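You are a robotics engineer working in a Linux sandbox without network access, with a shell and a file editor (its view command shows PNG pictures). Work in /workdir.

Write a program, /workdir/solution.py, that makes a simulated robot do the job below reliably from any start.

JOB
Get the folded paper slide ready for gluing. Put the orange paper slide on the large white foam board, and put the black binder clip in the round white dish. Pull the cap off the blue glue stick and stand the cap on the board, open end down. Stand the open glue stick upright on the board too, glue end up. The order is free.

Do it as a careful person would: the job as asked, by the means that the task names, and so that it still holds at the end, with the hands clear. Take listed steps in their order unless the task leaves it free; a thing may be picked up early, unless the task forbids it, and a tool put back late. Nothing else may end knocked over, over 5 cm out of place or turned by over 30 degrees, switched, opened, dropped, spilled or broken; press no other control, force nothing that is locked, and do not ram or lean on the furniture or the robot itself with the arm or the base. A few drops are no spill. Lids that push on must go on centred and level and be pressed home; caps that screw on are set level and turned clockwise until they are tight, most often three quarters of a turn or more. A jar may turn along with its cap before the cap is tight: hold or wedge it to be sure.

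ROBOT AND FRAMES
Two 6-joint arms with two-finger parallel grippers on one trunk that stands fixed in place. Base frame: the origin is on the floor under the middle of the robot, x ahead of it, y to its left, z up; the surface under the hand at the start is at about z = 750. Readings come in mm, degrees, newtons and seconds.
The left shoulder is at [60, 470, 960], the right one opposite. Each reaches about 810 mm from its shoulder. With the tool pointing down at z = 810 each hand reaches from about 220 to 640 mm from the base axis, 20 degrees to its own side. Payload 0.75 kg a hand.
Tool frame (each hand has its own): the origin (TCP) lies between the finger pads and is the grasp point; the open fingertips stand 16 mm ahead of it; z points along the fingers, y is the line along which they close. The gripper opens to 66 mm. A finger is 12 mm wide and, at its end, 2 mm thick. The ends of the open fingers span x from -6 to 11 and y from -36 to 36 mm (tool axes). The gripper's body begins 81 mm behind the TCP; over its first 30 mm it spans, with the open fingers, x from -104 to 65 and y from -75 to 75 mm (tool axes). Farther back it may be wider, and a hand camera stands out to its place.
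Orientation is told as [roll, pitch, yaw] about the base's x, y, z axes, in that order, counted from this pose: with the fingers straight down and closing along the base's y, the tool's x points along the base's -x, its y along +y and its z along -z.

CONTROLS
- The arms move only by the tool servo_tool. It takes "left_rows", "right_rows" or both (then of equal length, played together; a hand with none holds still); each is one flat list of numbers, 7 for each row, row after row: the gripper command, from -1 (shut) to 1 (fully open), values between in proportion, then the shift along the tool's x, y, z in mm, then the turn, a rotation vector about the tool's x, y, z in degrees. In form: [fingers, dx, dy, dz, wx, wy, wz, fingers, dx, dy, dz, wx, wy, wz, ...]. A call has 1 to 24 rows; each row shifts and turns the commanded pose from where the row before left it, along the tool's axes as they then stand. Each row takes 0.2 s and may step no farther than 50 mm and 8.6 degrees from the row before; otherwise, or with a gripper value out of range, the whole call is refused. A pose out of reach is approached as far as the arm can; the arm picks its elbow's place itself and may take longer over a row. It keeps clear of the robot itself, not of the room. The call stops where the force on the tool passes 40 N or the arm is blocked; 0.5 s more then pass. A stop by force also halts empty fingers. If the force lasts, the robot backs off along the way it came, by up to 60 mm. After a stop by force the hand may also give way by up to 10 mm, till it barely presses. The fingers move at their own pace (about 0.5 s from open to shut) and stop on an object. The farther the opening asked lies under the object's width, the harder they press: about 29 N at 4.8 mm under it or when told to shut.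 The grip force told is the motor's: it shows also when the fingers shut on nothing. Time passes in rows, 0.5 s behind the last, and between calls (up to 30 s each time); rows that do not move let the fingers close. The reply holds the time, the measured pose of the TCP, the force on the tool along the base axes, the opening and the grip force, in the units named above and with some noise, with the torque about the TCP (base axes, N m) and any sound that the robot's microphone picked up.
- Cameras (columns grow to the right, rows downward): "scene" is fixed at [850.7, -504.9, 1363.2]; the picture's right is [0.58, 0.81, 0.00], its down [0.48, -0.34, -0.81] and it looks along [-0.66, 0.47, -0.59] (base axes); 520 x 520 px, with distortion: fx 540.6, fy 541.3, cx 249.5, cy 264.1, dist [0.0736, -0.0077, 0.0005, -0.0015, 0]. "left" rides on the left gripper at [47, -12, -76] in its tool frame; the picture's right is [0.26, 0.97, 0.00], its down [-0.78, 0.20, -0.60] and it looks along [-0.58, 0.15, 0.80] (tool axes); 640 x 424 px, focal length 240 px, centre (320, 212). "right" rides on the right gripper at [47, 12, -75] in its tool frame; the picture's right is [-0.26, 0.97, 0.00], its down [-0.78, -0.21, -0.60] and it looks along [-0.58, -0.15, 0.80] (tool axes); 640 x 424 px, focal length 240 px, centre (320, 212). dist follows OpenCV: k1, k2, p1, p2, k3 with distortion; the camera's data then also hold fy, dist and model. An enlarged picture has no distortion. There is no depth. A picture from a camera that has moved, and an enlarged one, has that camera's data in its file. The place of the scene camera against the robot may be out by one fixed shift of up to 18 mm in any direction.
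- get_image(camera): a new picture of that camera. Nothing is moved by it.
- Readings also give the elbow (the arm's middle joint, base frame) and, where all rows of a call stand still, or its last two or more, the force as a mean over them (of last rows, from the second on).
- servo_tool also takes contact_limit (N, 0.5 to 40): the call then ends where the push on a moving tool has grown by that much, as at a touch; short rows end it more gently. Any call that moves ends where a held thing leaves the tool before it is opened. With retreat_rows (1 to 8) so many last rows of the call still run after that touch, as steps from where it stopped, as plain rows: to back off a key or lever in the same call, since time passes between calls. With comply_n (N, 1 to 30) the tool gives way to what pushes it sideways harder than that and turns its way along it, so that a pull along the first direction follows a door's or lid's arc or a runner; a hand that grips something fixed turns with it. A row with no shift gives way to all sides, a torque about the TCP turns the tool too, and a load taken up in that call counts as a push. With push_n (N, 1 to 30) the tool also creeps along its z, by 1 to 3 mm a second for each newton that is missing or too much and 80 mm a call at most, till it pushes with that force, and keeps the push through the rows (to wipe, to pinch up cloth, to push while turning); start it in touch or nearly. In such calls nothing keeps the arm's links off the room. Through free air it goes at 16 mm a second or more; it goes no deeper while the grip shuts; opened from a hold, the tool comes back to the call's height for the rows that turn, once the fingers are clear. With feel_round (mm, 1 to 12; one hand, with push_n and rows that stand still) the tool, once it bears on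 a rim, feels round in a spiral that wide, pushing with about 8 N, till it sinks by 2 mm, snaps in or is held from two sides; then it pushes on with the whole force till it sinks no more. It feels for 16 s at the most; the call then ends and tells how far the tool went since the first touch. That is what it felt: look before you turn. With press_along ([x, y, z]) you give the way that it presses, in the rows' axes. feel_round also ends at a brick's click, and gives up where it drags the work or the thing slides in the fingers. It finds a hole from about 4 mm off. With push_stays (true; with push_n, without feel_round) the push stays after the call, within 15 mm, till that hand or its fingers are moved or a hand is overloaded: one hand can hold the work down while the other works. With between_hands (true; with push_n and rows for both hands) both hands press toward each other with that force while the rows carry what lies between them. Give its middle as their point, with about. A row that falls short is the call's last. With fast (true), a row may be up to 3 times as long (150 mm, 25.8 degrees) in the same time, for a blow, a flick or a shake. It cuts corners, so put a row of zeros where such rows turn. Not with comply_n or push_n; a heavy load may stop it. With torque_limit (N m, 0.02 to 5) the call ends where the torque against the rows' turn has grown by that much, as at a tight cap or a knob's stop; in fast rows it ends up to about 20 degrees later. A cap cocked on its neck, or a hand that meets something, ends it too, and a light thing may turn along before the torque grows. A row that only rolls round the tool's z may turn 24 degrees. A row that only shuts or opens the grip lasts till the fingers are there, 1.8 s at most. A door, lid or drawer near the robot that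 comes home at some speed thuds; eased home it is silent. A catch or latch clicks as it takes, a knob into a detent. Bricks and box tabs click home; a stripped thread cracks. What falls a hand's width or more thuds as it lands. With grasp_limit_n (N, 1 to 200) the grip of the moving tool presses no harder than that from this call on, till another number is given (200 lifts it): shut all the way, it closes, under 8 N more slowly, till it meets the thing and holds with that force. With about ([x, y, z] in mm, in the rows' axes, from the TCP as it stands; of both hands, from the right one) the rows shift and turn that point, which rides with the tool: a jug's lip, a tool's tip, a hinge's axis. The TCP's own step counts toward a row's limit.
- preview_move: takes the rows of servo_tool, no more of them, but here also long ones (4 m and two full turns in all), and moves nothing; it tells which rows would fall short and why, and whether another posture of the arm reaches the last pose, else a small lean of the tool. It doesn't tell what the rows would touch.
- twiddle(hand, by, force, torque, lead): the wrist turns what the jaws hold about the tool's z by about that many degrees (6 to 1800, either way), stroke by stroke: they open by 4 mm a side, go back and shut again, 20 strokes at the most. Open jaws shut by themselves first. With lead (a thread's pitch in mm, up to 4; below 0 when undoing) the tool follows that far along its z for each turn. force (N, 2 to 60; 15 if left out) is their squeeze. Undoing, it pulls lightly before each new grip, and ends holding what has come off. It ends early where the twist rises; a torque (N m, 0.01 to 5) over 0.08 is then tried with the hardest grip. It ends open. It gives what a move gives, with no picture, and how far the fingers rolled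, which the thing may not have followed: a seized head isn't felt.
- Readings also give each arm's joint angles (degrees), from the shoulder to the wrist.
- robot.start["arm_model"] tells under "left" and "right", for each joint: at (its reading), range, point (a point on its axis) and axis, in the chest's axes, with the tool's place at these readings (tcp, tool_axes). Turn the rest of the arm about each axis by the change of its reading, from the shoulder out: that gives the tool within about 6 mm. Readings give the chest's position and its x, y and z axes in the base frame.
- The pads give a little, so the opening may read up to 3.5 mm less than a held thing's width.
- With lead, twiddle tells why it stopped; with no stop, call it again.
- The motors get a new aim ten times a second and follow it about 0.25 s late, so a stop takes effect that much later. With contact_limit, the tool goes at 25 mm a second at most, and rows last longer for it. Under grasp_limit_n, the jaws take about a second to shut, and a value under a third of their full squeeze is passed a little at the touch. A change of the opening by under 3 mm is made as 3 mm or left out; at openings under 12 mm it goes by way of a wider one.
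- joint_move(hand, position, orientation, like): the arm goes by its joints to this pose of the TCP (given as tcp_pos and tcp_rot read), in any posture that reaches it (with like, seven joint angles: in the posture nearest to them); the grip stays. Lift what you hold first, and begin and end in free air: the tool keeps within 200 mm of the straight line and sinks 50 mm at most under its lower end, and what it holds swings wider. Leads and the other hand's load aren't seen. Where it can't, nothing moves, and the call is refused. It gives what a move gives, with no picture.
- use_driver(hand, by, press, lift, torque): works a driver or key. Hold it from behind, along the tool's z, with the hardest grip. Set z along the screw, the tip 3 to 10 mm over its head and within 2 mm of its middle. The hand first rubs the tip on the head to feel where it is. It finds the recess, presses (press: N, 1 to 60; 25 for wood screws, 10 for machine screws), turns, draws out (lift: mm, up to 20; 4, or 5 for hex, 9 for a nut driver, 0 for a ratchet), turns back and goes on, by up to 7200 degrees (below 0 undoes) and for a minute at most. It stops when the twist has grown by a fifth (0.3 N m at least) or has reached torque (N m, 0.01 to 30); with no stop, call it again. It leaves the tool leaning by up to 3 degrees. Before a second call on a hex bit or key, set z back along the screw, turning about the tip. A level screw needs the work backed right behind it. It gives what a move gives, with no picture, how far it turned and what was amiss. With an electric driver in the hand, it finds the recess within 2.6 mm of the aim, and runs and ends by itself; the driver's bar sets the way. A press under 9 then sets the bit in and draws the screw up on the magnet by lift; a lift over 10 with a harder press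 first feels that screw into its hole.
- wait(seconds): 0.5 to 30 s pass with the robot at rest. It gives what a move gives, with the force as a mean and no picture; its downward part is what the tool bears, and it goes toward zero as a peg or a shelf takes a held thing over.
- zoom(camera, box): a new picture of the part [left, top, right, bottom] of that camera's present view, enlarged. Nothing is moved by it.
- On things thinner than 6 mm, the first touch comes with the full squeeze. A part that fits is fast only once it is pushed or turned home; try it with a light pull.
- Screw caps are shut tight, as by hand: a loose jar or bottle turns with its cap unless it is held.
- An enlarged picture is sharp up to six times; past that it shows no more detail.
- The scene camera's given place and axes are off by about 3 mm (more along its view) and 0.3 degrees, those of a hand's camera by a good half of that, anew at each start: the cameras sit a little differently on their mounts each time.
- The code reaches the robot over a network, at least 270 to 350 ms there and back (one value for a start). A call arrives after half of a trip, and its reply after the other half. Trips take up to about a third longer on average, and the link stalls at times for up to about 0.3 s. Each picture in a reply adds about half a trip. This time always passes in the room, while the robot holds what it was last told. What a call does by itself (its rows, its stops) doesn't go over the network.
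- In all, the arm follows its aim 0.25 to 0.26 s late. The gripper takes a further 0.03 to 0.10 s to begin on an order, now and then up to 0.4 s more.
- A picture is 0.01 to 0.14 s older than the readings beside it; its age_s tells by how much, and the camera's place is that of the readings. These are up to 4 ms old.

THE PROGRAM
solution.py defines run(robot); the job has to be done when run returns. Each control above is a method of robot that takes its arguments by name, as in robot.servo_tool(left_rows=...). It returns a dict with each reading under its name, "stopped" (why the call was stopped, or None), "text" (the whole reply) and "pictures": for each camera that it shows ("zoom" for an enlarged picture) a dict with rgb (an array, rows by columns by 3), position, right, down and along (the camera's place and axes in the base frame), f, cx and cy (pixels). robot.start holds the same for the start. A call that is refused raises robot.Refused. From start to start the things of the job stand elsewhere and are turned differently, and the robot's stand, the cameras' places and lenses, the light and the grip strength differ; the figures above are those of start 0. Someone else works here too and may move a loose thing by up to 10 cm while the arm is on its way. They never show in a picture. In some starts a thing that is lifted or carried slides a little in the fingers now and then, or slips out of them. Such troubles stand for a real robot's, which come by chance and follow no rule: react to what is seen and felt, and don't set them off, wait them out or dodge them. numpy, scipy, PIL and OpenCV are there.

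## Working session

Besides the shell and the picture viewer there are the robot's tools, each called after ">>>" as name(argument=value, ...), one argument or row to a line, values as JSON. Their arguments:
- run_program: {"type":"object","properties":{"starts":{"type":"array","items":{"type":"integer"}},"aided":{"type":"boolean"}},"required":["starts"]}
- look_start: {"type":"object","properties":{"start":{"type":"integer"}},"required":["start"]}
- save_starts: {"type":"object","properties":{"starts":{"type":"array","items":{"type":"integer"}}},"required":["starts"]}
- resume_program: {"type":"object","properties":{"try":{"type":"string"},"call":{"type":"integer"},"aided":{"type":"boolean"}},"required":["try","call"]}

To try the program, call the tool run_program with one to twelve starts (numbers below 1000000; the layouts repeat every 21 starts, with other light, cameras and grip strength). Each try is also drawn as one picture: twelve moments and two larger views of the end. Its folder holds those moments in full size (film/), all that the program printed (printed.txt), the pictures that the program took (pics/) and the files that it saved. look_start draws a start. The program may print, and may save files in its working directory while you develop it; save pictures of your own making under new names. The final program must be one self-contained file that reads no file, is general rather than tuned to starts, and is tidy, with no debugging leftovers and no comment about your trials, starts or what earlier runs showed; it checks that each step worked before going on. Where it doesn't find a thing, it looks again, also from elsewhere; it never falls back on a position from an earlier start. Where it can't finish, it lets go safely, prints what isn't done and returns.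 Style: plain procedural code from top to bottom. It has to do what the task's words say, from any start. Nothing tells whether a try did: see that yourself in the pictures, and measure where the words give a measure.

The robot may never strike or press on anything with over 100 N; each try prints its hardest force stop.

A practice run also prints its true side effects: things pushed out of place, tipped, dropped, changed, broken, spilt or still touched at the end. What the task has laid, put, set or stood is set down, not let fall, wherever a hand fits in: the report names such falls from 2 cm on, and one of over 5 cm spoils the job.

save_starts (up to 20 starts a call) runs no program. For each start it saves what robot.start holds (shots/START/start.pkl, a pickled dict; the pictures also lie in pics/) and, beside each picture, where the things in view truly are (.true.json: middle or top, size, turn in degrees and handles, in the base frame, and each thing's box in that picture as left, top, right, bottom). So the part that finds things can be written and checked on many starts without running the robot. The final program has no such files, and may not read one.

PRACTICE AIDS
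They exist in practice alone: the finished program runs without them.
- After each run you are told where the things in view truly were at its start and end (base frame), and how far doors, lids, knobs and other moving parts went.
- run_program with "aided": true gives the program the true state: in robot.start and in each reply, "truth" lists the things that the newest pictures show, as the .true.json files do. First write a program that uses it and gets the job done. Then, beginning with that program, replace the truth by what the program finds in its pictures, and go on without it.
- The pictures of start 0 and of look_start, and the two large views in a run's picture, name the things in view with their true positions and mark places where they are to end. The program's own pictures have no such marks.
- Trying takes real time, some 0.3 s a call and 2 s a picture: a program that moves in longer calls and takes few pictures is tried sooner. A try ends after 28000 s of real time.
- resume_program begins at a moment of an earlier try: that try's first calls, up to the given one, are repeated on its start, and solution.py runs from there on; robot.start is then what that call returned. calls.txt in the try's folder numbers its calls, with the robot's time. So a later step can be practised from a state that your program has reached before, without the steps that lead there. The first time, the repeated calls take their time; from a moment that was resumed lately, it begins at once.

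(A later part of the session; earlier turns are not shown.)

```bash
cd /workdir && cat src/20_vision.py src/25_things.py
```

```text
# ---------------------------------------------------------------- outlines

def colours_of(view):
    """Masks of the things' colours, judged against the wood of the table."""
    if "colours" not in view:
        red, green, blue = cv2.split(np.log(cv2.GaussianBlur(view["rgb"].astype(np.float32), (0, 0), 0.6) + 8))
        light, warmth = (red + green + blue) / 3, red - blue
        wood = (warmth > 0.15) & (warmth < 0.8) & (red - green > 0.2 * warmth) & (light > 4.2)
        light = light - (np.median(light[wood]) if wood.mean() > 0.02 else 5.0)
        warmth = warmth - (np.median(warmth[wood]) if wood.mean() > 0.02 else 0.42)
        view["colours"] = {"orange": (warmth > np.maximum(0.27 - 0.6 * light, 0.07)) & (red - green > 0.25 * (red - blue)),
                           "blue": warmth < -0.72,
                           "black": (light + np.maximum(warmth, 0) < -0.8) & (warmth > -0.72),
                           "pale": (warmth < -0.2) & (warmth > -0.72) & (light > -0.9),
                           "white": (warmth < -0.32) & (warmth > -0.72) & (light > -0.4),
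                           "dim": light < -0.5, "light": light, "warmth": warmth}
    return view["colours"]


def filled(mask):
    """A mask with its cracks and holes closed."""
    closed = cv2.morphologyEx(mask.astype(np.uint8), cv2.MORPH_CLOSE, np.ones((3, 3), np.uint8))
    return cv2.drawContours(closed, cv2.findContours(closed, cv2.RETR_EXTERNAL, cv2.CHAIN_APPROX_SIMPLE)[0], -1, 1, -1)


def finger_parts(opening):
    """Convex parts of both fingers in tool axes: the two blades first."""
    return [np.array(part) * [1, side, 1] + [0, side * opening / 2, 0] for part in (BLADE, KNUCKLE) for side in (-1, 1)]


def hull_of(view, camera, points):
    pixels = project(view, camera, points)
    return pixels[cv2.convexHull(pixels.astype(np.float32), returnPoints=False)[:, 0]]


def outside_by(hull, pixels):
    """How far pixels lie outside a convex outline; below zero inside."""
    along = np.roll(hull, -1, axis=0) - hull
    normals = along[:, ::-1] * [1, -1] / (np.linalg.norm(along, axis=1, keepdims=True) + 1e-9)
    return np.max(pixels @ normals.T - np.sum(hull * normals, axis=1), axis=1)


def open_sight(view):
    """Mask of what the camera's own fingers do not hide."""
    sight = np.ones(view["rgb"].shape[:2], np.uint8)
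    if "mount" in view:
        for part in finger_parts(view["opening"]):
            cv2.fillConvexPoly(sight, np.int32(hull_of(view, view["mount"], part)), 0)
        sight = cv2.erode(sight, np.ones((2 * int(view["f"] / 60) + 1,) * 2, np.uint8))
    return sight > 0


def paint(view, camera, parts, pixels, softness):
    """How much of a thing's colour shows at these pixels. Its parts are (points, coloured), each convex."""
    shade = np.zeros(len(pixels))
    for points, coloured in sorted(parts, key=lambda part: -np.linalg.norm(part[0].mean(0) - camera[0])):
        cover = 0.5 - 0.5 * np.tanh(0.85 * outside_by(hull_of(view, camera, points), pixels) / softness)
        shade += cover * (coloured - shade)
    return shade


def window_round(view, camera, parts, margin, count):
    """An even sample of the pixels round a thing, which of them are in the picture, and the thing's size in pixels."""
    limit = np.array(view["rgb"].shape[1::-1])
    pixels = np.clip(project(view, camera, np.vstack([points for points, coloured in parts if coloured])), -limit, 2 * limit)
    size = np.sqrt(np.prod(np.ptp(pixels, axis=0)) + 1)
    low, high = np.int32(pixels.min(0) - margin * size - 2), np.int32(pixels.max(0) + margin * size + 2)
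    step = max(1, int(np.sqrt(np.prod(high - low) / count)))
    pixels = np.mgrid[low[0]:high[0]:step, low[1]:high[1]:step].reshape(2, -1).T
    return pixels, np.all((pixels >= 0) & (pixels < limit), axis=1), size


def fit_outline(sights, parts_at, guess, blurs=(0.06, 0.0), stay=0.01, least_seen=0.5):
    """Fit the figures that place a thing to its masks. Each sight is (view, camera, mask, seen).

    The figures stay near the guess with the given weight. Returns them and how well thing and masks then overlap, from 0 to 1.
    """
    for blur in blurs:
        samples = []
        for view, camera, mask, seen in sights:
            pixels, inside, size = window_round(view, camera, parts_at(guess), 0.2, 12000)
            pixels = pixels[inside]
            softness = max(0.8, min(blur * size, 7.0), 0.012 * size)
            weight = cv2.GaussianBlur(seen.astype(np.float32), (0, 0), softness)
            shown = cv2.GaussianBlur((mask & seen).astype(np.float32), (0, 0), softness) / (weight + 1e-6)
            pixels = pixels[seen[pixels[:, 1], pixels[:, 0]]]
            edge = paint(view, camera, parts_at(guess), pixels, 2 * softness)
            pixels = pixels[(edge > 0.02) & (edge < 0.98)]
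            pixels = pixels[::len(pixels) // 900 + 1]
            samples.append((view, camera, pixels, softness, shown[pixels[:, 1], pixels[:, 0]]))
        if sum(len(sample[2]) for sample in samples) < 20:
            return guess, 0.0

        def misses(change):
            parts = parts_at(guess + change)
            return np.concatenate([paint(view, camera, parts, pixels, softness) - shown
                                   for view, camera, pixels, softness, shown in samples] + [stay * change])

        guess = guess + least_squares(misses, np.zeros(len(guess)), method="lm", x_scale=1.0, ftol=1e-3,
                                      max_nfev=20 * len(guess)).x
    both = either = 0
    for view, camera, mask, seen in sights:
        pixels, inside, _ = window_round(view, camera, parts_at(guess), 0.15, 3000)
        due = paint(view, camera, parts_at(guess), pixels, 0.3) > 0.5
        columns, rows = (pixels * inside[:, None]).T
        shown, visible = mask[rows, columns], seen[rows, columns] & inside
        both += np.sum(due & shown & visible)
        either += max(np.sum((due | shown) & visible), least_seen * np.sum(due))
    return guess, both / max(either, 1)


def fit_fingers(state, hand, views):
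    """Find how far a hand's camera sits from its given place, by where the open fingertips show."""
    view = views[0]
    mask = np.all([colours_of(other)["dim"] for other in views], axis=0)
    tips = np.zeros(mask.shape, np.uint8)
    for blade in finger_parts(view["opening"])[:2]:
        cv2.fillConvexPoly(tips, np.int32(hull_of(view, view["mount"], 0.6 * blade[:2].mean(0) + 0.4 * blade)), 1)
    seen = cv2.dilate(tips, np.ones((21, 21), np.uint8)) > 0
    solid = cv2.morphologyEx(mask.astype(np.uint8), cv2.MORPH_CLOSE, np.ones((15, 15), np.uint8)) > 0

    def blades(shift):
        return [(blade - shift, True) for blade in finger_parts(view["opening"])[:2]]

    shift, _ = fit_outline([(view, view["mount"], solid, seen)], blades, np.zeros(3), (0.02, 0.0))
    if np.linalg.norm(shift) < 11:
        state[hand]["camera_shift"] = shift
    return shift


# ---------------------------------------------------------------- the things

def drum(radius, low, high, top_radius=None):
    ring = np.array([level(angle) for angle in range(0, 360, 15)])
    return np.vstack([ring * radius + low * UP, ring * (top_radius or radius) + high * UP])


def mirrored(corners):
    return np.array([(x, side * y, z) for x, y, z in corners for side in (-1, 1)], float)


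# Each thing's colour and its convex parts as (corners, coloured), from the middle of its foot. The main part is first.
TUBE = [(drum(10, 0, 12), False), (drum(10, 12, 17), True), (drum(10, 17, 53), False)]
SHAPES = {
    "board": ("white", [(mirrored([(x, 120, z) for x in (-85, 85) for z in (0, 5)]), True)]),
    "dish": ("pale", [(drum(42, 0, 46, 44.5), True)]),
    "slide": ("orange", [(mirrored([(-63, 14, 0), (-64.5, 19.5, 8.5), (36, 14, 16), (34.5, 19, 24.5)]), True),
                         (mirrored([(36, 14, 16), (46, 14, 0), (58, 14, 0), (57, 14, 16)]), True)]),
    "clip": ("black", [(mirrored([(-9.5, 16, 0), (-9.5, 16, 2), (9.5, 16, 0), (7.5, 16, 13.5)]), True)]),
    "shut stick": ("blue", [(drum(10.2, 53, 83, 10.5), True)] + TUBE),
    "open stick": ("blue", [(drum(10, 53, 70, 8.2), True), (drum(6.5, 69.9, 70), False)] + TUBE),
    "cap": ("blue", [(drum(10.5, 0, 23), True)]),
}
CLIP_WIRES = mirrored([(9, 7, 0), (20, 8, 0), (28, 5, 0), (12, 7, 14), (22, 6, 24)])
ROUND = ("shut stick", "open stick", "cap")
STANDING, LYING = np.eye(3), turn([0, 90, 0])
WORK_BOX = (200, 700, -470, 420)


def placed(name, point, axes):
    return [(corners @ axes.T + point, coloured) for corners, coloured in SHAPES[name][1]]


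def corners_of(name, point, axes):
    parts = [corners for corners, _ in SHAPES[name][1]] + ([CLIP_WIRES] if name == "clip" else [])
    return np.vstack(parts) @ axes.T + point


def stands(place):
    return place[1][2, 2] > 0.9


def on_board(state, points, margin=0.0):
    board = state["places"].get("board")
    return board is not None and bool(np.all(np.abs((points - board[0]) @ board[1])[..., :2] < [85 - margin, 120 - margin]))


def in_dish(state, point):
    return "dish" in state["places"] and apart(point, state["places"]["dish"][0]) < 36


def ground_at(state, name, point):
    """Height of what a thing rests on at this place."""
    if name != "board" and on_board(state, point):
        return TABLE + 5
    return TABLE + 4 if name == "clip" and in_dish(state, point) else TABLE


def sight_of(state, view, name):
    """What a view shows of a thing's colour, and where it can tell."""
    colours, camera = colours_of(view), camera_of(state, view)
    mask, seen = colours[SHAPES[name][0]].astype(np.uint8), open_sight(view)
    twin = {"cap": "open stick", "open stick": "cap"}.get(name)
    if twin in state["places"]:
        hidden = np.zeros(mask.shape, np.uint8)
        for corners, coloured in placed(twin, *state["places"][twin]):
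            if coloured:
                grown = corners.mean(0) + 1.35 * (corners - corners.mean(0))
                cv2.fillConvexPoly(hidden, np.int32(hull_of(view, camera, grown)), 1)
        seen = seen & (hidden == 0)
    if name == "board":
        seen = seen & (colours["white"] | ~(colours["pale"] | colours["black"]))
    if name == "clip":
        mask = filled(mask & seen)
    return view, camera, (mask > 0) & seen, seen


def fit_resting(state, sights, name, point, yaw, rest, blurs=(0.06, 0.0)):
    """Fit a resting thing whose main part is near a point. Returns its place (point, axes) and the overlap."""
    ground, middle = ground_at(state, name, point), SHAPES[name][1][0][0].mean(0)
    ground -= corners_of(name, np.zeros(3), rest)[:, 2].min()

    def place(figures):
        axes = turn([0, 0, figures[2]]) @ rest if len(figures) > 2 else rest
        return at_height(figures[:2] - (axes @ middle)[:2], ground), axes

    figures = np.array(point[:2] if yaw is None else [point[0], point[1], yaw], float)
    figures, overlap = fit_outline(sights, lambda guess: placed(name, *place(guess)), figures, blurs,
                                   least_seen=0.6 if rest is STANDING else 1.0)
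    return place(figures), overlap - (0 if rest is STANDING else 0.06)


def blob_place(view, camera, body, middle, area):
    """The place on the table where a body would show as this blob, or None. A flat view tells the range by size."""
    ray, centre = rays_of(view, camera, middle)[0], body.mean(0)

    def area_at(point):
        return cv2.contourArea(hull_of(view, camera, body - centre + point).astype(np.float32))

    point = meet_level(camera[0], ray, TABLE + centre[2])
    if ray[2] > -0.25 * np.linalg.norm(ray):
        point = camera[0] + 300 * ray * np.sqrt(area_at(camera[0] + 300 * ray) / area)
    inside = WORK_BOX[0] < point[0] < WORK_BOX[1] and WORK_BOX[2] < point[1] < WORK_BOX[3]
    if inside and abs(point[2] - TABLE - centre[2]) < 25 and 0.3 < area / (area_at(point) + 1) < 2.5:
        return at_height(point, TABLE)
    return None


def spot_dish(state, view, near, within):
    """The place where a pale ring as wide and as high as the dish's rim shows best, and how much of it does."""
    box, step, edge = WORK_BOX, 2, 50
    if near is not None:
        box, step = (near[0] - within, near[0] + within, near[1] - within, near[1] + within), 1
    grid = table_grid(np.add(box, [-edge, edge, -edge, edge]))[::step, ::step] + np.float32(46 * UP)
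    pixels = project(view, camera_of(state, view), grid).astype(np.float32)
    colours = colours_of(view)
    light, warmth, pale = (cv2.remap(np.float32(layer), pixels[..., 0], pixels[..., 1], cv2.INTER_LINEAR)
                           for layer in (colours["light"], colours["warmth"], colours["pale"] & open_sight(view)))
    edge, score = edge // step, 0

    def ring(layer, radius, angle):
        i, j = edge + np.int32(np.round(radius / step * level(angle)[:2]))
        return layer[i:layer.shape[0] - 2 * edge + i, j:layer.shape[1] - 2 * edge + j]

    for angle in range(0, 360, 10):
        rim = ring(light, 42.5, angle)
        outer = np.maximum(rim - ring(light, 48, angle), ring(warmth, 48, angle) - ring(warmth, 42.5, angle))
        inner = rim - ring(light, 37, angle)
        score = score + ring(pale, 42.5, angle) * (np.clip(outer / 0.2, 0, 1) + np.clip(inner / 0.15, 0, 1)) / 72
    i, j = np.unravel_index(cv2.GaussianBlur(score, (0, 0), 1.5 / step).argmax(), score.shape)
    return (at_height(grid[edge + i, edge + j], TABLE), STANDING), float(score[i, j])


def spot(state, view, name, near=None, within=140.0):
    """Fits of a thing in a view, anywhere on the table or near a point, as (place, overlap); the best first."""
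    if name == "dish":
        return [spot_dish(state, view, near, within)]
    sight = view, camera, mask, _ = sight_of(state, view, name)
    solid = cv2.morphologyEx(filled(mask), cv2.MORPH_OPEN, np.ones((3, 3), np.uint8))
    _, _, stats, middles = cv2.connectedComponentsWithStats(solid)
    fits = []
    for rest in (STANDING, LYING) if name in ROUND else (STANDING,):
        body = SHAPES[name][1][0][0] @ rest.T
        body = body - corners_of(name, np.zeros(3), rest)[:, 2].min() * UP
        yaws = [None] if rest is STANDING and name in ROUND else range(0, 360, 20)
        for area, middle in zip(stats[1:, cv2.CC_STAT_AREA], middles[1:]):
            point = blob_place(view, camera, body, middle, area) if area > 25 else None
            if point is not None and (near is None or apart(point, near) < within):
                best = sorted(yaws, key=lambda yaw: -fit_resting(state, [sight], name, point, yaw, rest, ())[1])
                fits.append(max((fit_resting(state, [sight], name, point, yaw, rest) for yaw in best[:4]),
                                key=lambda fit: fit[1]))
    return sorted(fits, key=lambda fit: -fit[1])


def fit_held(state, hand):
    """Measure how the held thing sits in the fingers. Returns its place in tool axes and the overlap."""
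    name, (point, axes) = state[hand]["held"]
    view, _, mask, seen = sight_of(state, snap(state, hand), name)

    def place(figures):
        twist = turn([0, figures[3], 0])
        return PAD + figures[:3] + twist @ (point - PAD), twist @ axes

    figures, overlap = fit_outline([(view, view["mount"], mask, seen)], lambda guess: placed(name, *place(guess)),
                                   np.zeros(4), stay=0.15)
    return place(figures), overlap
```

```bash
cd /workdir && cat src/30_handling.py src/40_job.py
```

```text
# ---------------------------------------------------------------- room to move

def between(a, b, count):
    return np.linspace(np.array(a, float), np.array(b, float), count)


def hand_cloud(opening):
    """Points on the outside of a hand, in tool axes."""
    blades = finger_parts(opening)[:2]
    edges = [between(blade[a], blade[b], 12) for blade in blades for a, b in ((0, 3), (0, 4), (1, 2), (1, 5))]
    rail = [between((x, -75, z), (x, 75, z), 9) for x in (-30, 30) for z in (-81, -110)]
    cameras = [between((-104, y, z), (65, y, z), 10) for y in (-32, 0, 32) for z in (-81, -110)]
    return np.vstack(edges + rail + cameras + finger_parts(opening)[2:])


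def room_round(state, points, skip=()):
    """How far these points keep from the robot's plinth and from the known things, but for those to skip."""
    room = np.maximum(points[:, 0] - PLINTH[0], points[:, 2] - PLINTH[1]).min()
    for name, place in state["places"].items():
        if name != "board" and name not in skip:
            corners = corners_of(name, *place)
            outline = corners[cv2.convexHull(np.float32(corners[:, :2]), returnPoints=False)[:, 0], :2]
            room = min(room, np.maximum(outside_by(outline, points[:, :2]), points[:, 2] - corners[:, 2].max()).min())
    return room


def hand_fits(state, hand, tcp, axes, opening, skip, room=4.0):
    """Whether a hand reaches a pose, has room there and can draw back from it."""
    cloud = hand_cloud(opening) @ axes.T + tcp
    if cloud[cloud @ axes[:, 2] < tcp @ axes[:, 2] - 40, 2].min() < TABLE + 10:
        return False
    if any(np.linalg.norm(tcp - (HAND_LENGTH + back) * axes[:, 2] - state[hand]["shoulder"]) > REACH for back in (0, 60)):
        return False
    if any(room_round(state, cloud - back * axes[:, 2], skip) < room for back in (0, 30, 60, 100)):
        return False
    far = tcp - LOOK_BACK * axes[:, 2]
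    return all(posture_for(state, hand, point, axes) is not None for point in (tcp, far, at_height(far, max(far[2], CLEAR))))


def park(state, hand):
    point = np.array([280.0, np.sign(state[hand]["shoulder"][1]) * 440, 1000])
    if np.linalg.norm(pose_of(state, hand)[0] - point) > 20:
        travel(state, hand, point, attitude(-point[1] / 44))


def other(hand):
    return HANDS[hand == "left"]


# ---------------------------------------------------------------- finding

def look_at(state, point, height=150.0):
    """A view of a place from above it, with the nearer hand; None where no hand gets there."""
    for tilt in (0, 15, 30):
        for hand in sorted(HANDS, key=lambda hand: apart(state[hand]["shoulder"], point)):
            heading = heading_of(point - state[hand]["shoulder"])
            axes = attitude(heading, tilt)
            tcp = at_height(point, TABLE + height) - level(heading) * (15 + height * np.tan(np.radians(tilt + 5)))
            if tcp[0] > PLINTH[0] and posture_for(state, hand, tcp, axes) is not None:
                park(state, other(hand))
                travel(state, hand, tcp, axes)
                if state[hand]["opening"] < WIDE:
                    grip(state, hand, WIDE)
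                return look(state, hand)
    return None


def best_fit(state, view, names, near=None, within=140.0):
    """The best fit among the named things, as (name, place, overlap)."""
    fits = [(name, *fit) for name in names for fit in spot(state, view, name, near, within)]
    return max(fits, key=lambda fit: fit[2], default=(None, None, 0.0))


def middle_of(name, place):
    return place[0] + place[1] @ SHAPES[name][1][0][0].mean(0)


def confirm(state, names, point):
    """Look at a place from close by. Notes and returns the name of the thing that is there, or None."""
    for _ in range(3):
        view = look_at(state, point, 240.0 if "board" in names else 150.0)
        name, place, overlap = (None, None, 0.0) if view is None else best_fit(state, view, names, point)
        note(names, point, name, place, overlap)
        if overlap < 0.55:
            return None
        seen_from, point = point, middle_of(name, place)
        if apart(point, seen_from) < 35:
            break
    if overlap < (0.85 if name == "dish" else 0.68):
        return None
    state["places"][name] = place
    return name


def hints(state, names):
    """Places where a thing may be, each view being taken only when those before it gave nothing."""
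    for hand in HANDS:
        park(state, hand)
    for point in [None] + [np.array([x, y, TABLE]) for y in (0, 220, -220, -400) for x in (340, 540)]:
        view = snap(state, "scene") if point is None else look_at(state, point, 260.0)
        fits = [(name, *fit) for name in names for fit in spot(state, view, name)] if view is not None else []
        for name, place, overlap in sorted(fits, key=lambda fit: -fit[2])[:3]:
            if overlap > 0.5:
                yield middle_of(name, place)


def find(state, *names):
    """Find a thing, in one of its forms, where it was last seen or else anywhere. Returns the form's name."""
    last = [middle_of(name, state["places"].pop(name)) for name in names if name in state["places"]]
    for point in itertools.chain(last[:1], hints(state, names)):
        name = confirm(state, names, point)
        if name is not None:
            return name
    raise Failed("the %s is not to be found" % names[0])


# ---------------------------------------------------------------- taking and setting down

def grips_on(state, name):
    """Ways to take a thing where it is, as (cost, TCP, tool axes)."""
    point, axes = state["places"][name]
    if name == "slide":
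        yaw = heading_of(axes[:, 0])
        ways = [(abs(along - 6) + tilt / 2 + abs(lean - 30) / 2, (along, side * 16.3, 13.6 + 0.16 * along), 15.5,
                 attitude(yaw + flip, tilt, -side * lean * (-1 if flip else 1)))
                for along in (6, -8, 20, -22) for side in (-1, 1) for flip in (0, 180) for tilt in (0, 15, 30)
                for lean in (30, 15)]
    elif name == "clip":
        yaw = heading_of(axes[:, 0])
        ways = [(abs(tilt) / 3 + abs(skew) + abs(lean) * 2, (2, 0, 5), 14, attitude(yaw + flip + skew, tilt, lean))
                for flip in (0, 180) for tilt in (0, 10, 20, 30, 40, -15) for skew in (0, -10, 10, -20, 20)
                for lean in (0, -8, 8)]
    elif stands((point, axes)):
        ways = [((45 - tilt) / 2, (0, 0, GRIP_HEIGHT[name]), PAD[2], attitude(heading, tilt))
                for heading in range(-180, 180, 15) for tilt in (45, 30, 15, 0)]
    else:
        ways = [(abs(tilt + 35), (0, 0, min(GRIP_HEIGHT[name], 48)), PAD[2], attitude(heading_of(axes[:, 2]) + flip, tilt))
                for flip in (0, 180) for tilt in (-35, -28, 0, 20)]
    grips = []
    for cost, hold, depth, tool in ways:
        tcp = point + axes @ hold - tool @ [PAD[0], 0, depth]
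        tips = np.vstack([blade[:2] for blade in finger_parts(WIDTH[name])[:2]]) @ tool.T + tcp
        grips.append((cost, tcp + max(0.0, ground_at(state, name, point) + 1.5 - tips[:, 2].min()) * UP, tool))
    return grips


def in_tool(place, tcp, axes):
    return axes.T @ (place[0] - tcp), axes.T @ place[1]


def release_pose(state, name, held, axes, goal):
    """The tool pose nearest to these axes that rests a held thing on the goal."""
    if name in ROUND:
        axes = swing(axes @ held[1][:, 2], UP) @ axes
    elif name == "clip" and in_dish(state, goal):
        axes = swing(axes[:, 2], -UP) @ axes
    corners = corners_of(name, axes @ held[0], axes @ held[1])
    middle = axes @ held[0] if name in ROUND else (corners.min(0) + corners.max(0)) / 2
    return at_height(goal - middle, ground_at(state, name, goal) - corners[:, 2].min()), axes


def carry_path(state, hand, name, held, start, end, q):
    """Joint postures that carry a thing from one tool pose to above another, low but clear of all; or None."""
    cloud = np.vstack([hand_cloud(WIDTH[name]), corners_of(name, *held)])
    spin = turn_between(start[1], end[1])
    count = int(max(apart(start[0], end[0]) / 12, np.linalg.norm(spin) / 4)) + 1
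    poses, heights = [], []
    for share in np.arange(count + 1) / count:
        tcp, axes = start[0] + share * (end[0] - start[0]), turn(share * spin) @ start[1]
        points = cloud @ axes.T + at_height(tcp, 0)
        z = TABLE + 5 + CARRY_HEIGHT[name] - points[:, 2].min()
        while room_round(state, points + z * UP, [name]) < min(10, 3 + apart(tcp, start[0]), 3 + apart(tcp, end[0])):
            z += 4
        poses.append((tcp, axes))
        heights.append(z)
    heights = np.maximum(heights, [start[0][2]] + [0] * count)
    heights = [max(z - 8 * max(0, abs(i - k) - 1) for k, z in enumerate(heights)) for i in range(count + 1)]
    rise = [(at_height(start[0], z), start[1]) for z in np.arange(start[0][2] + 4, heights[0], 6)]
    path, arm = [], state[hand]
    for tcp, axes in rise + [(at_height(tcp, z), axes) for (tcp, axes), z in zip(poses, heights)]:
        q = inverse(arm, tcp, axes, q, error_of(state, hand))
        if q is None or q[4] < 8 or np.any(q < arm["range"][:, 0] + 3) or np.any(q > arm["range"][:, 1] - 3):
            return None
        path.append(q)
    return path


def good_end(state, hand, name, held, tcp, axes, goal):
    """Whether a thing that is let go at this tool pose has room, and lies on the board wholly or not at all."""
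    corners = corners_of(name, tcp + axes @ held[0], axes @ held[1])
    skip = [name, "dish"] if name == "clip" and in_dish(state, goal) else [name]
    return (room_round(state, corners, skip) > 18 and on_board(state, corners, 12) == on_board(state, goal, -40)
            and hand_fits(state, hand, tcp, axes, OPENING[name], skip))


def plan_move(state, name, goals, hands=HANDS):
    """The easiest way to take a thing and set it down on one of the goals: (hand, grip, goal, tool axes), or None."""
    ways = []
    for hand in hands:
        shoulder = state[hand]["shoulder"]
        for cost, tcp, axes in grips_on(state, name):
            twist = abs(wrap(heading_of(np.cross(axes[:, 1], UP)) + np.sign(shoulder[1]) * 60))
            ways.append((cost + twist / 8 + max(apart(tcp, shoulder), apart(goals[0], shoulder)) / 10, hand, tcp, axes))
    tried = 0
    for _, hand, tcp, axes in sorted(ways, key=lambda way: way[0]):
        if not hand_fits(state, hand, tcp, axes, OPENING[name], [name]):
            continue
        held = in_tool(state["places"][name], tcp, axes)
        for goal, spin in itertools.product(goals, sorted(range(-180, 180, 20), key=abs)):
            end = release_pose(state, name, held, turn([0, 0, spin]) @ axes, goal)
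            if good_end(state, hand, name, held, *end, goal) and carry_path(
                    state, hand, name, held, (tcp, axes), end, posture_for(state, hand, tcp, axes)):
                return hand, (tcp, axes), goal, end[1]
        tried += 1
        if tried > 40:
            break
    return None


def take(state, hand, name, tcp, axes, force=200.0):
    """Close in on a thing, measuring its place on the way, and grip it."""
    for back in (LOOK_BACK, 45.0, 0.0):
        if back == LOOK_BACK:
            travel(state, hand, tcp - back * axes[:, 2], axes)
            grip(state, hand, WIDE)
        else:
            line(state, hand, tcp - back * axes[:, 2], axes, step=12)
        settle(state, hand, tcp - back * axes[:, 2], axes, within=1.0 if back == 0 else 2.5)
        if back == 0:
            break
        before = state["places"][name]
        _, place, overlap = best_fit(state, look(state, hand), [name], middle_of(name, before))
        note(hand, back, name, place, overlap)
        if overlap < 0.6:
            raise Failed("the %s is no longer where it was" % name)
        state["places"][name] = place
        moved = middle_of(name, place) - middle_of(name, before)
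        if np.linalg.norm(moved) > 15 or stands(place) != stands(before):
            raise Failed("the %s has been moved" % name)
        tcp, axes = regrip(state, name, before, tcp, axes)
        if back < LOOK_BACK:
            grip(state, hand, OPENING[name])
    opening = grip(state, hand, 0, force)
    note("gripped", opening, pose_of(state, hand)[0] - tcp)
    if abs(opening - WIDTH[name]) > 4.5:
        raise Failed("the fingers did not close on the %s" % name)
    held = in_tool(state["places"][name], tcp if name in ROUND else pose_of(state, hand)[0], axes)
    state[hand]["held"] = name, held


def regrip(state, name, before, tcp, axes):
    """A tool pose that was meant for a thing's earlier place, moved along to its present one."""
    place = state["places"][name]
    axis = 0 if stands(place) else 2
    spin = turn([0, 0, wrap(heading_of(place[1][:, axis]) - heading_of(before[1][:, axis]), 180)])
    return middle_of(name, place) + spin @ (tcp - middle_of(name, before)), spin @ axes


def check_hold(state, hand):
    """Make sure that the thing is still in the fingers, and note how it sits there."""
    name, held = state[hand]["held"]
    if abs(state["now"][hand + "_opening"] - WIDTH[name]) > 4.5:
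        raise Failed("the %s has slipped out" % name)
    if name != "clip":
        place, overlap = fit_held(state, hand)
        note("held", name, place[0] - held[0], turn_between(held[1], place[1]), overlap)
        if overlap > 0.7 and name in ROUND:
            state[hand]["held"] = name, (place[0] * [1, 0, 1], place[1])
        elif overlap < 0.4 and name == "slide":
            raise Failed("the slide has slipped out")


def open_and_leave(state, hand):
    """Open the fingers, note where the thing is left, and draw the hand back."""
    arm = state[hand]
    tcp, axes = pose_of(state, hand)
    if arm["held"] is not None:
        name, (point, turned) = arm["held"]
        state["places"][name], arm["held"] = (tcp + axes @ point, axes @ turned), None
        grip(state, hand, OPENING[name])
    elif arm["opening"] == 0:
        grip(state, hand, state["now"][hand + "_opening"] + 12)
    if tcp[2] < CLEAR - 10:
        line(state, hand, tcp - 25 * axes[:, 2] + 3 * UP, axes, step=6, learn=False)
        line(state, hand, tcp - LOOK_BACK * axes[:, 2], axes)


def set_down(state, hand, goal, axes):
    """Carry the held thing to the goal, with the tool near these axes, rest it there and let go."""
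    name, held = state[hand]["held"]
    end = release_pose(state, name, held, axes, goal)
    path = carry_path(state, hand, name, held, pose_of(state, hand), end, state[hand]["q"])
    if path is None:
        raise Failed("there is no way to carry the %s" % name)
    follow(state, hand, path[:4])
    check_hold(state, hand)
    follow(state, hand, path[3:])
    check_hold(state, hand)
    tcp, axes = release_pose(state, name, state[hand]["held"][1], end[1], goal)
    above = at_height(tcp, pose_of(state, hand)[0][2])
    settle(state, hand, above, axes, within=2.0)
    line(state, hand, tcp + 8 * UP, axes, step=8)
    if name in ROUND:
        check_hold(state, hand)
        tcp, axes = release_pose(state, name, state[hand]["held"][1], axes, goal)
        settle(state, hand, tcp + 6 * UP, axes, within=2.0)
    line(state, hand, tcp + (4 if name == "clip" and in_dish(state, goal) else -1.5) * UP, axes, step=3, learn=False)
    note("down", pose_of(state, hand)[0] - tcp)
    open_and_leave(state, hand)


def move(state, name, goals, hands=HANDS):
    """Set a thing down on one of the goals or, where no hand can, on a free place that both hands reach."""
    middle = sorted((np.array([x, y, TABLE]) for x in (340, 390, 440) for y in (-80, -40, 0, 40)),
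                    key=lambda point: apart(point, (390, -20)))
    middle = [point for point in middle if apart(point, state["places"][name][0]) > 30]
    plan = plan_move(state, name, goals, hands) or plan_move(state, name, middle)
    if plan is None:
        raise Failed("no hand can get at the %s" % name)
    hand, (tcp, axes), goal, end_axes = plan
    note("plan", name, hand, tcp, axes[:, 2], goal, end_axes[:, 2])
    park(state, other(hand))
    take(state, hand, name, tcp, axes)
    set_down(state, hand, goal, end_axes)


# ---------------------------------------------------------------- the job

def board_spots(state, *spots):
    """Points on the board, given by x and y from its middle, y running to the left along its length."""
    point, axes = state["places"]["board"]
    axes = turn([0, 0, wrap(heading_of(axes[:, 0]), 180)])
    return [point + axes @ [x, y, 0] for x, y in spots]


def pull_poses(state, point):
    """Tool poses at which the right hand holds the tube of a stick that stands here and the left its cap, or None."""
    for heading in (90, 75, 60, 105, 45):
        poses = {}
        for hand, axes, height in (("right", attitude(heading, 57), 33), ("left", attitude(-90, 45), GRIP_HEIGHT["shut stick"])):
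            tcp = at_height(point, ground_at(state, "shut stick", point) + height) - axes @ PAD
            if hand_fits(state, hand, tcp, axes, OPENING["shut stick"], ["shut stick"]):
                poses[hand] = tcp, axes
        if len(poses) == 2:
            return poses
    return None


def pull_apart(state):
    """Load the hands against each other, up and down, until the cap comes off. Tells whether it did."""
    rest = {hand: state[hand]["aim"].copy() for hand in HANDS}
    per_newton = {hand: np.degrees(side * chain(state[hand], state[hand]["q"])[2][2] / 1000 / STIFFNESS)
                  for hand, side in zip(HANDS, (1, -1))}

    def spread():
        return pose_of(state, "left")[0][2] - pose_of(state, "right")[0][2]

    before = spread()
    for force in range(6, 46, 3):
        if not send(state, {hand: [rest[hand] + force * per_newton[hand]] * 2 for hand in HANDS}):
            break
        note(force, spread() - before, *[state["now"][hand + "_contact_force"] for hand in HANDS])
        if spread() - before > 9:
            break
    off = spread() - before > 9
    send(state, {hand: [rest[hand]] * 3 for hand in (("right",) if off else HANDS)})
    return off


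def uncap(state, poses):
    """Hold the stick down with the right hand, pull the cap off with the left and stand it on the board."""
    park(state, "left")
    before = state["places"]["shut stick"]
    take(state, "right", "shut stick", *poses["right"])
    take(state, "left", "shut stick", *regrip(state, "shut stick", before, *poses["left"]))
    if not pull_apart(state):
        raise Failed("the cap did not come off")
    _, (point, axes) = state["left"]["held"]
    state["left"]["held"] = "cap", (point + 60 * axes[:, 2], axes)
    state["right"]["held"] = "open stick", state["right"]["held"][1]
    state["places"]["open stick"] = state["places"].pop("shut stick")
    tcp, axes = pose_of(state, "left")
    line(state, "left", tcp + 15 * UP, axes, step=8)
    check_hold(state, "left")
    open_and_leave(state, "right")
    held = state["left"]["held"][1]
    for goal in board_spots(state, *CAP_SPOTS):
        if good_end(state, "left", "cap", held, *release_pose(state, "cap", held, axes, goal), goal):
            return set_down(state, "left", goal, axes)
    raise Failed("there is no room for the cap")


def stands_on_board(state, name):
    place = state["places"][name]
    return place[1][2, 2] > 0.9 and on_board(state, corners_of(name, *place), 3)


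def see_to_stick(state):
    """One step toward the open stick standing on the board. Tells whether it already does."""
    name = find(state, "shut stick", "open stick")
    place = state["places"][name]
    if name == "open stick":
        if stands_on_board(state, name):
            return True
        move(state, name, board_spots(state, *STICK_SPOTS))
    elif stands_on_board(state, name) and pull_poses(state, place[0]):
        uncap(state, pull_poses(state, place[0]))
    else:
        goals = [goal for goal in board_spots(state, *STICK_SPOTS) if pull_poses(state, goal)]
        move(state, name, goals)
    return False


def see_to_cap(state):
    find(state, "cap")
    if stands_on_board(state, "cap"):
        return True
    move(state, "cap", board_spots(state, *CAP_SPOTS))
    return False


def see_to_slide(state):
    find(state, "slide")
    if stands_on_board(state, "slide"):
        return True
    move(state, "slide", board_spots(state, *SLIDE_SPOTS))
    return False


def see_to_clip(state):
    find(state, "dish")
    find(state, "clip")
    if in_dish(state, state["places"]["clip"][0]):
        return True
    move(state, "clip", [state["places"]["dish"][0]])
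    return False


def get_ready(state):
    """Calibrate both arms and take a first look at where the things are."""
    start = state["robot"].start["pictures"]
    map_table(state)
    for hand in HANDS:
        views = [as_view(state, hand, start[hand])]
        park(state, hand)
        views.append(snap(state, hand))
        fit_fingers(state, hand, views)
        for view in views:
            calibrate(state, view)
    views = [as_view(state, "scene", start["scene"]), snap(state, "scene")]
    for name in ("board", "dish", "shut stick", "slide", "clip"):
        _, place, overlap = max((best_fit(state, view, [name]) for view in views), key=lambda fit: fit[2])
        if overlap > 0.6:
            state["places"][name] = place


def let_go(state):
    """Rest whatever the hands hold, open them and draw them back."""
    for hand in HANDS:
        if state[hand]["held"] is not None:
            name, held = state[hand]["held"]
            tcp, axes = pose_of(state, hand)
            corners = corners_of(name, tcp + axes @ held[0], axes @ held[1])
            drop = corners[:, 2].min() - ground_at(state, name, corners.mean(0))
            if drop > 3 and abs(state["now"][hand + "_opening"] - WIDTH[name]) < 4.5:
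                line(state, hand, tcp - drop * UP, axes, step=6, learn=False)
        open_and_leave(state, hand)


def run(robot):
    state = new_state(robot)
    STATE.append(state)
    get_ready(state)
    find(state, "board")
    for step in (see_to_stick, see_to_cap, see_to_slide, see_to_clip):
        for _ in range(5):
            try:
                if step(state):
                    break
            except Failed as trouble:
                print(trouble)
                let_go(state)
        else:
            print("not done:", step.__name__)
    for hand in HANDS:
        park(state, hand)
```

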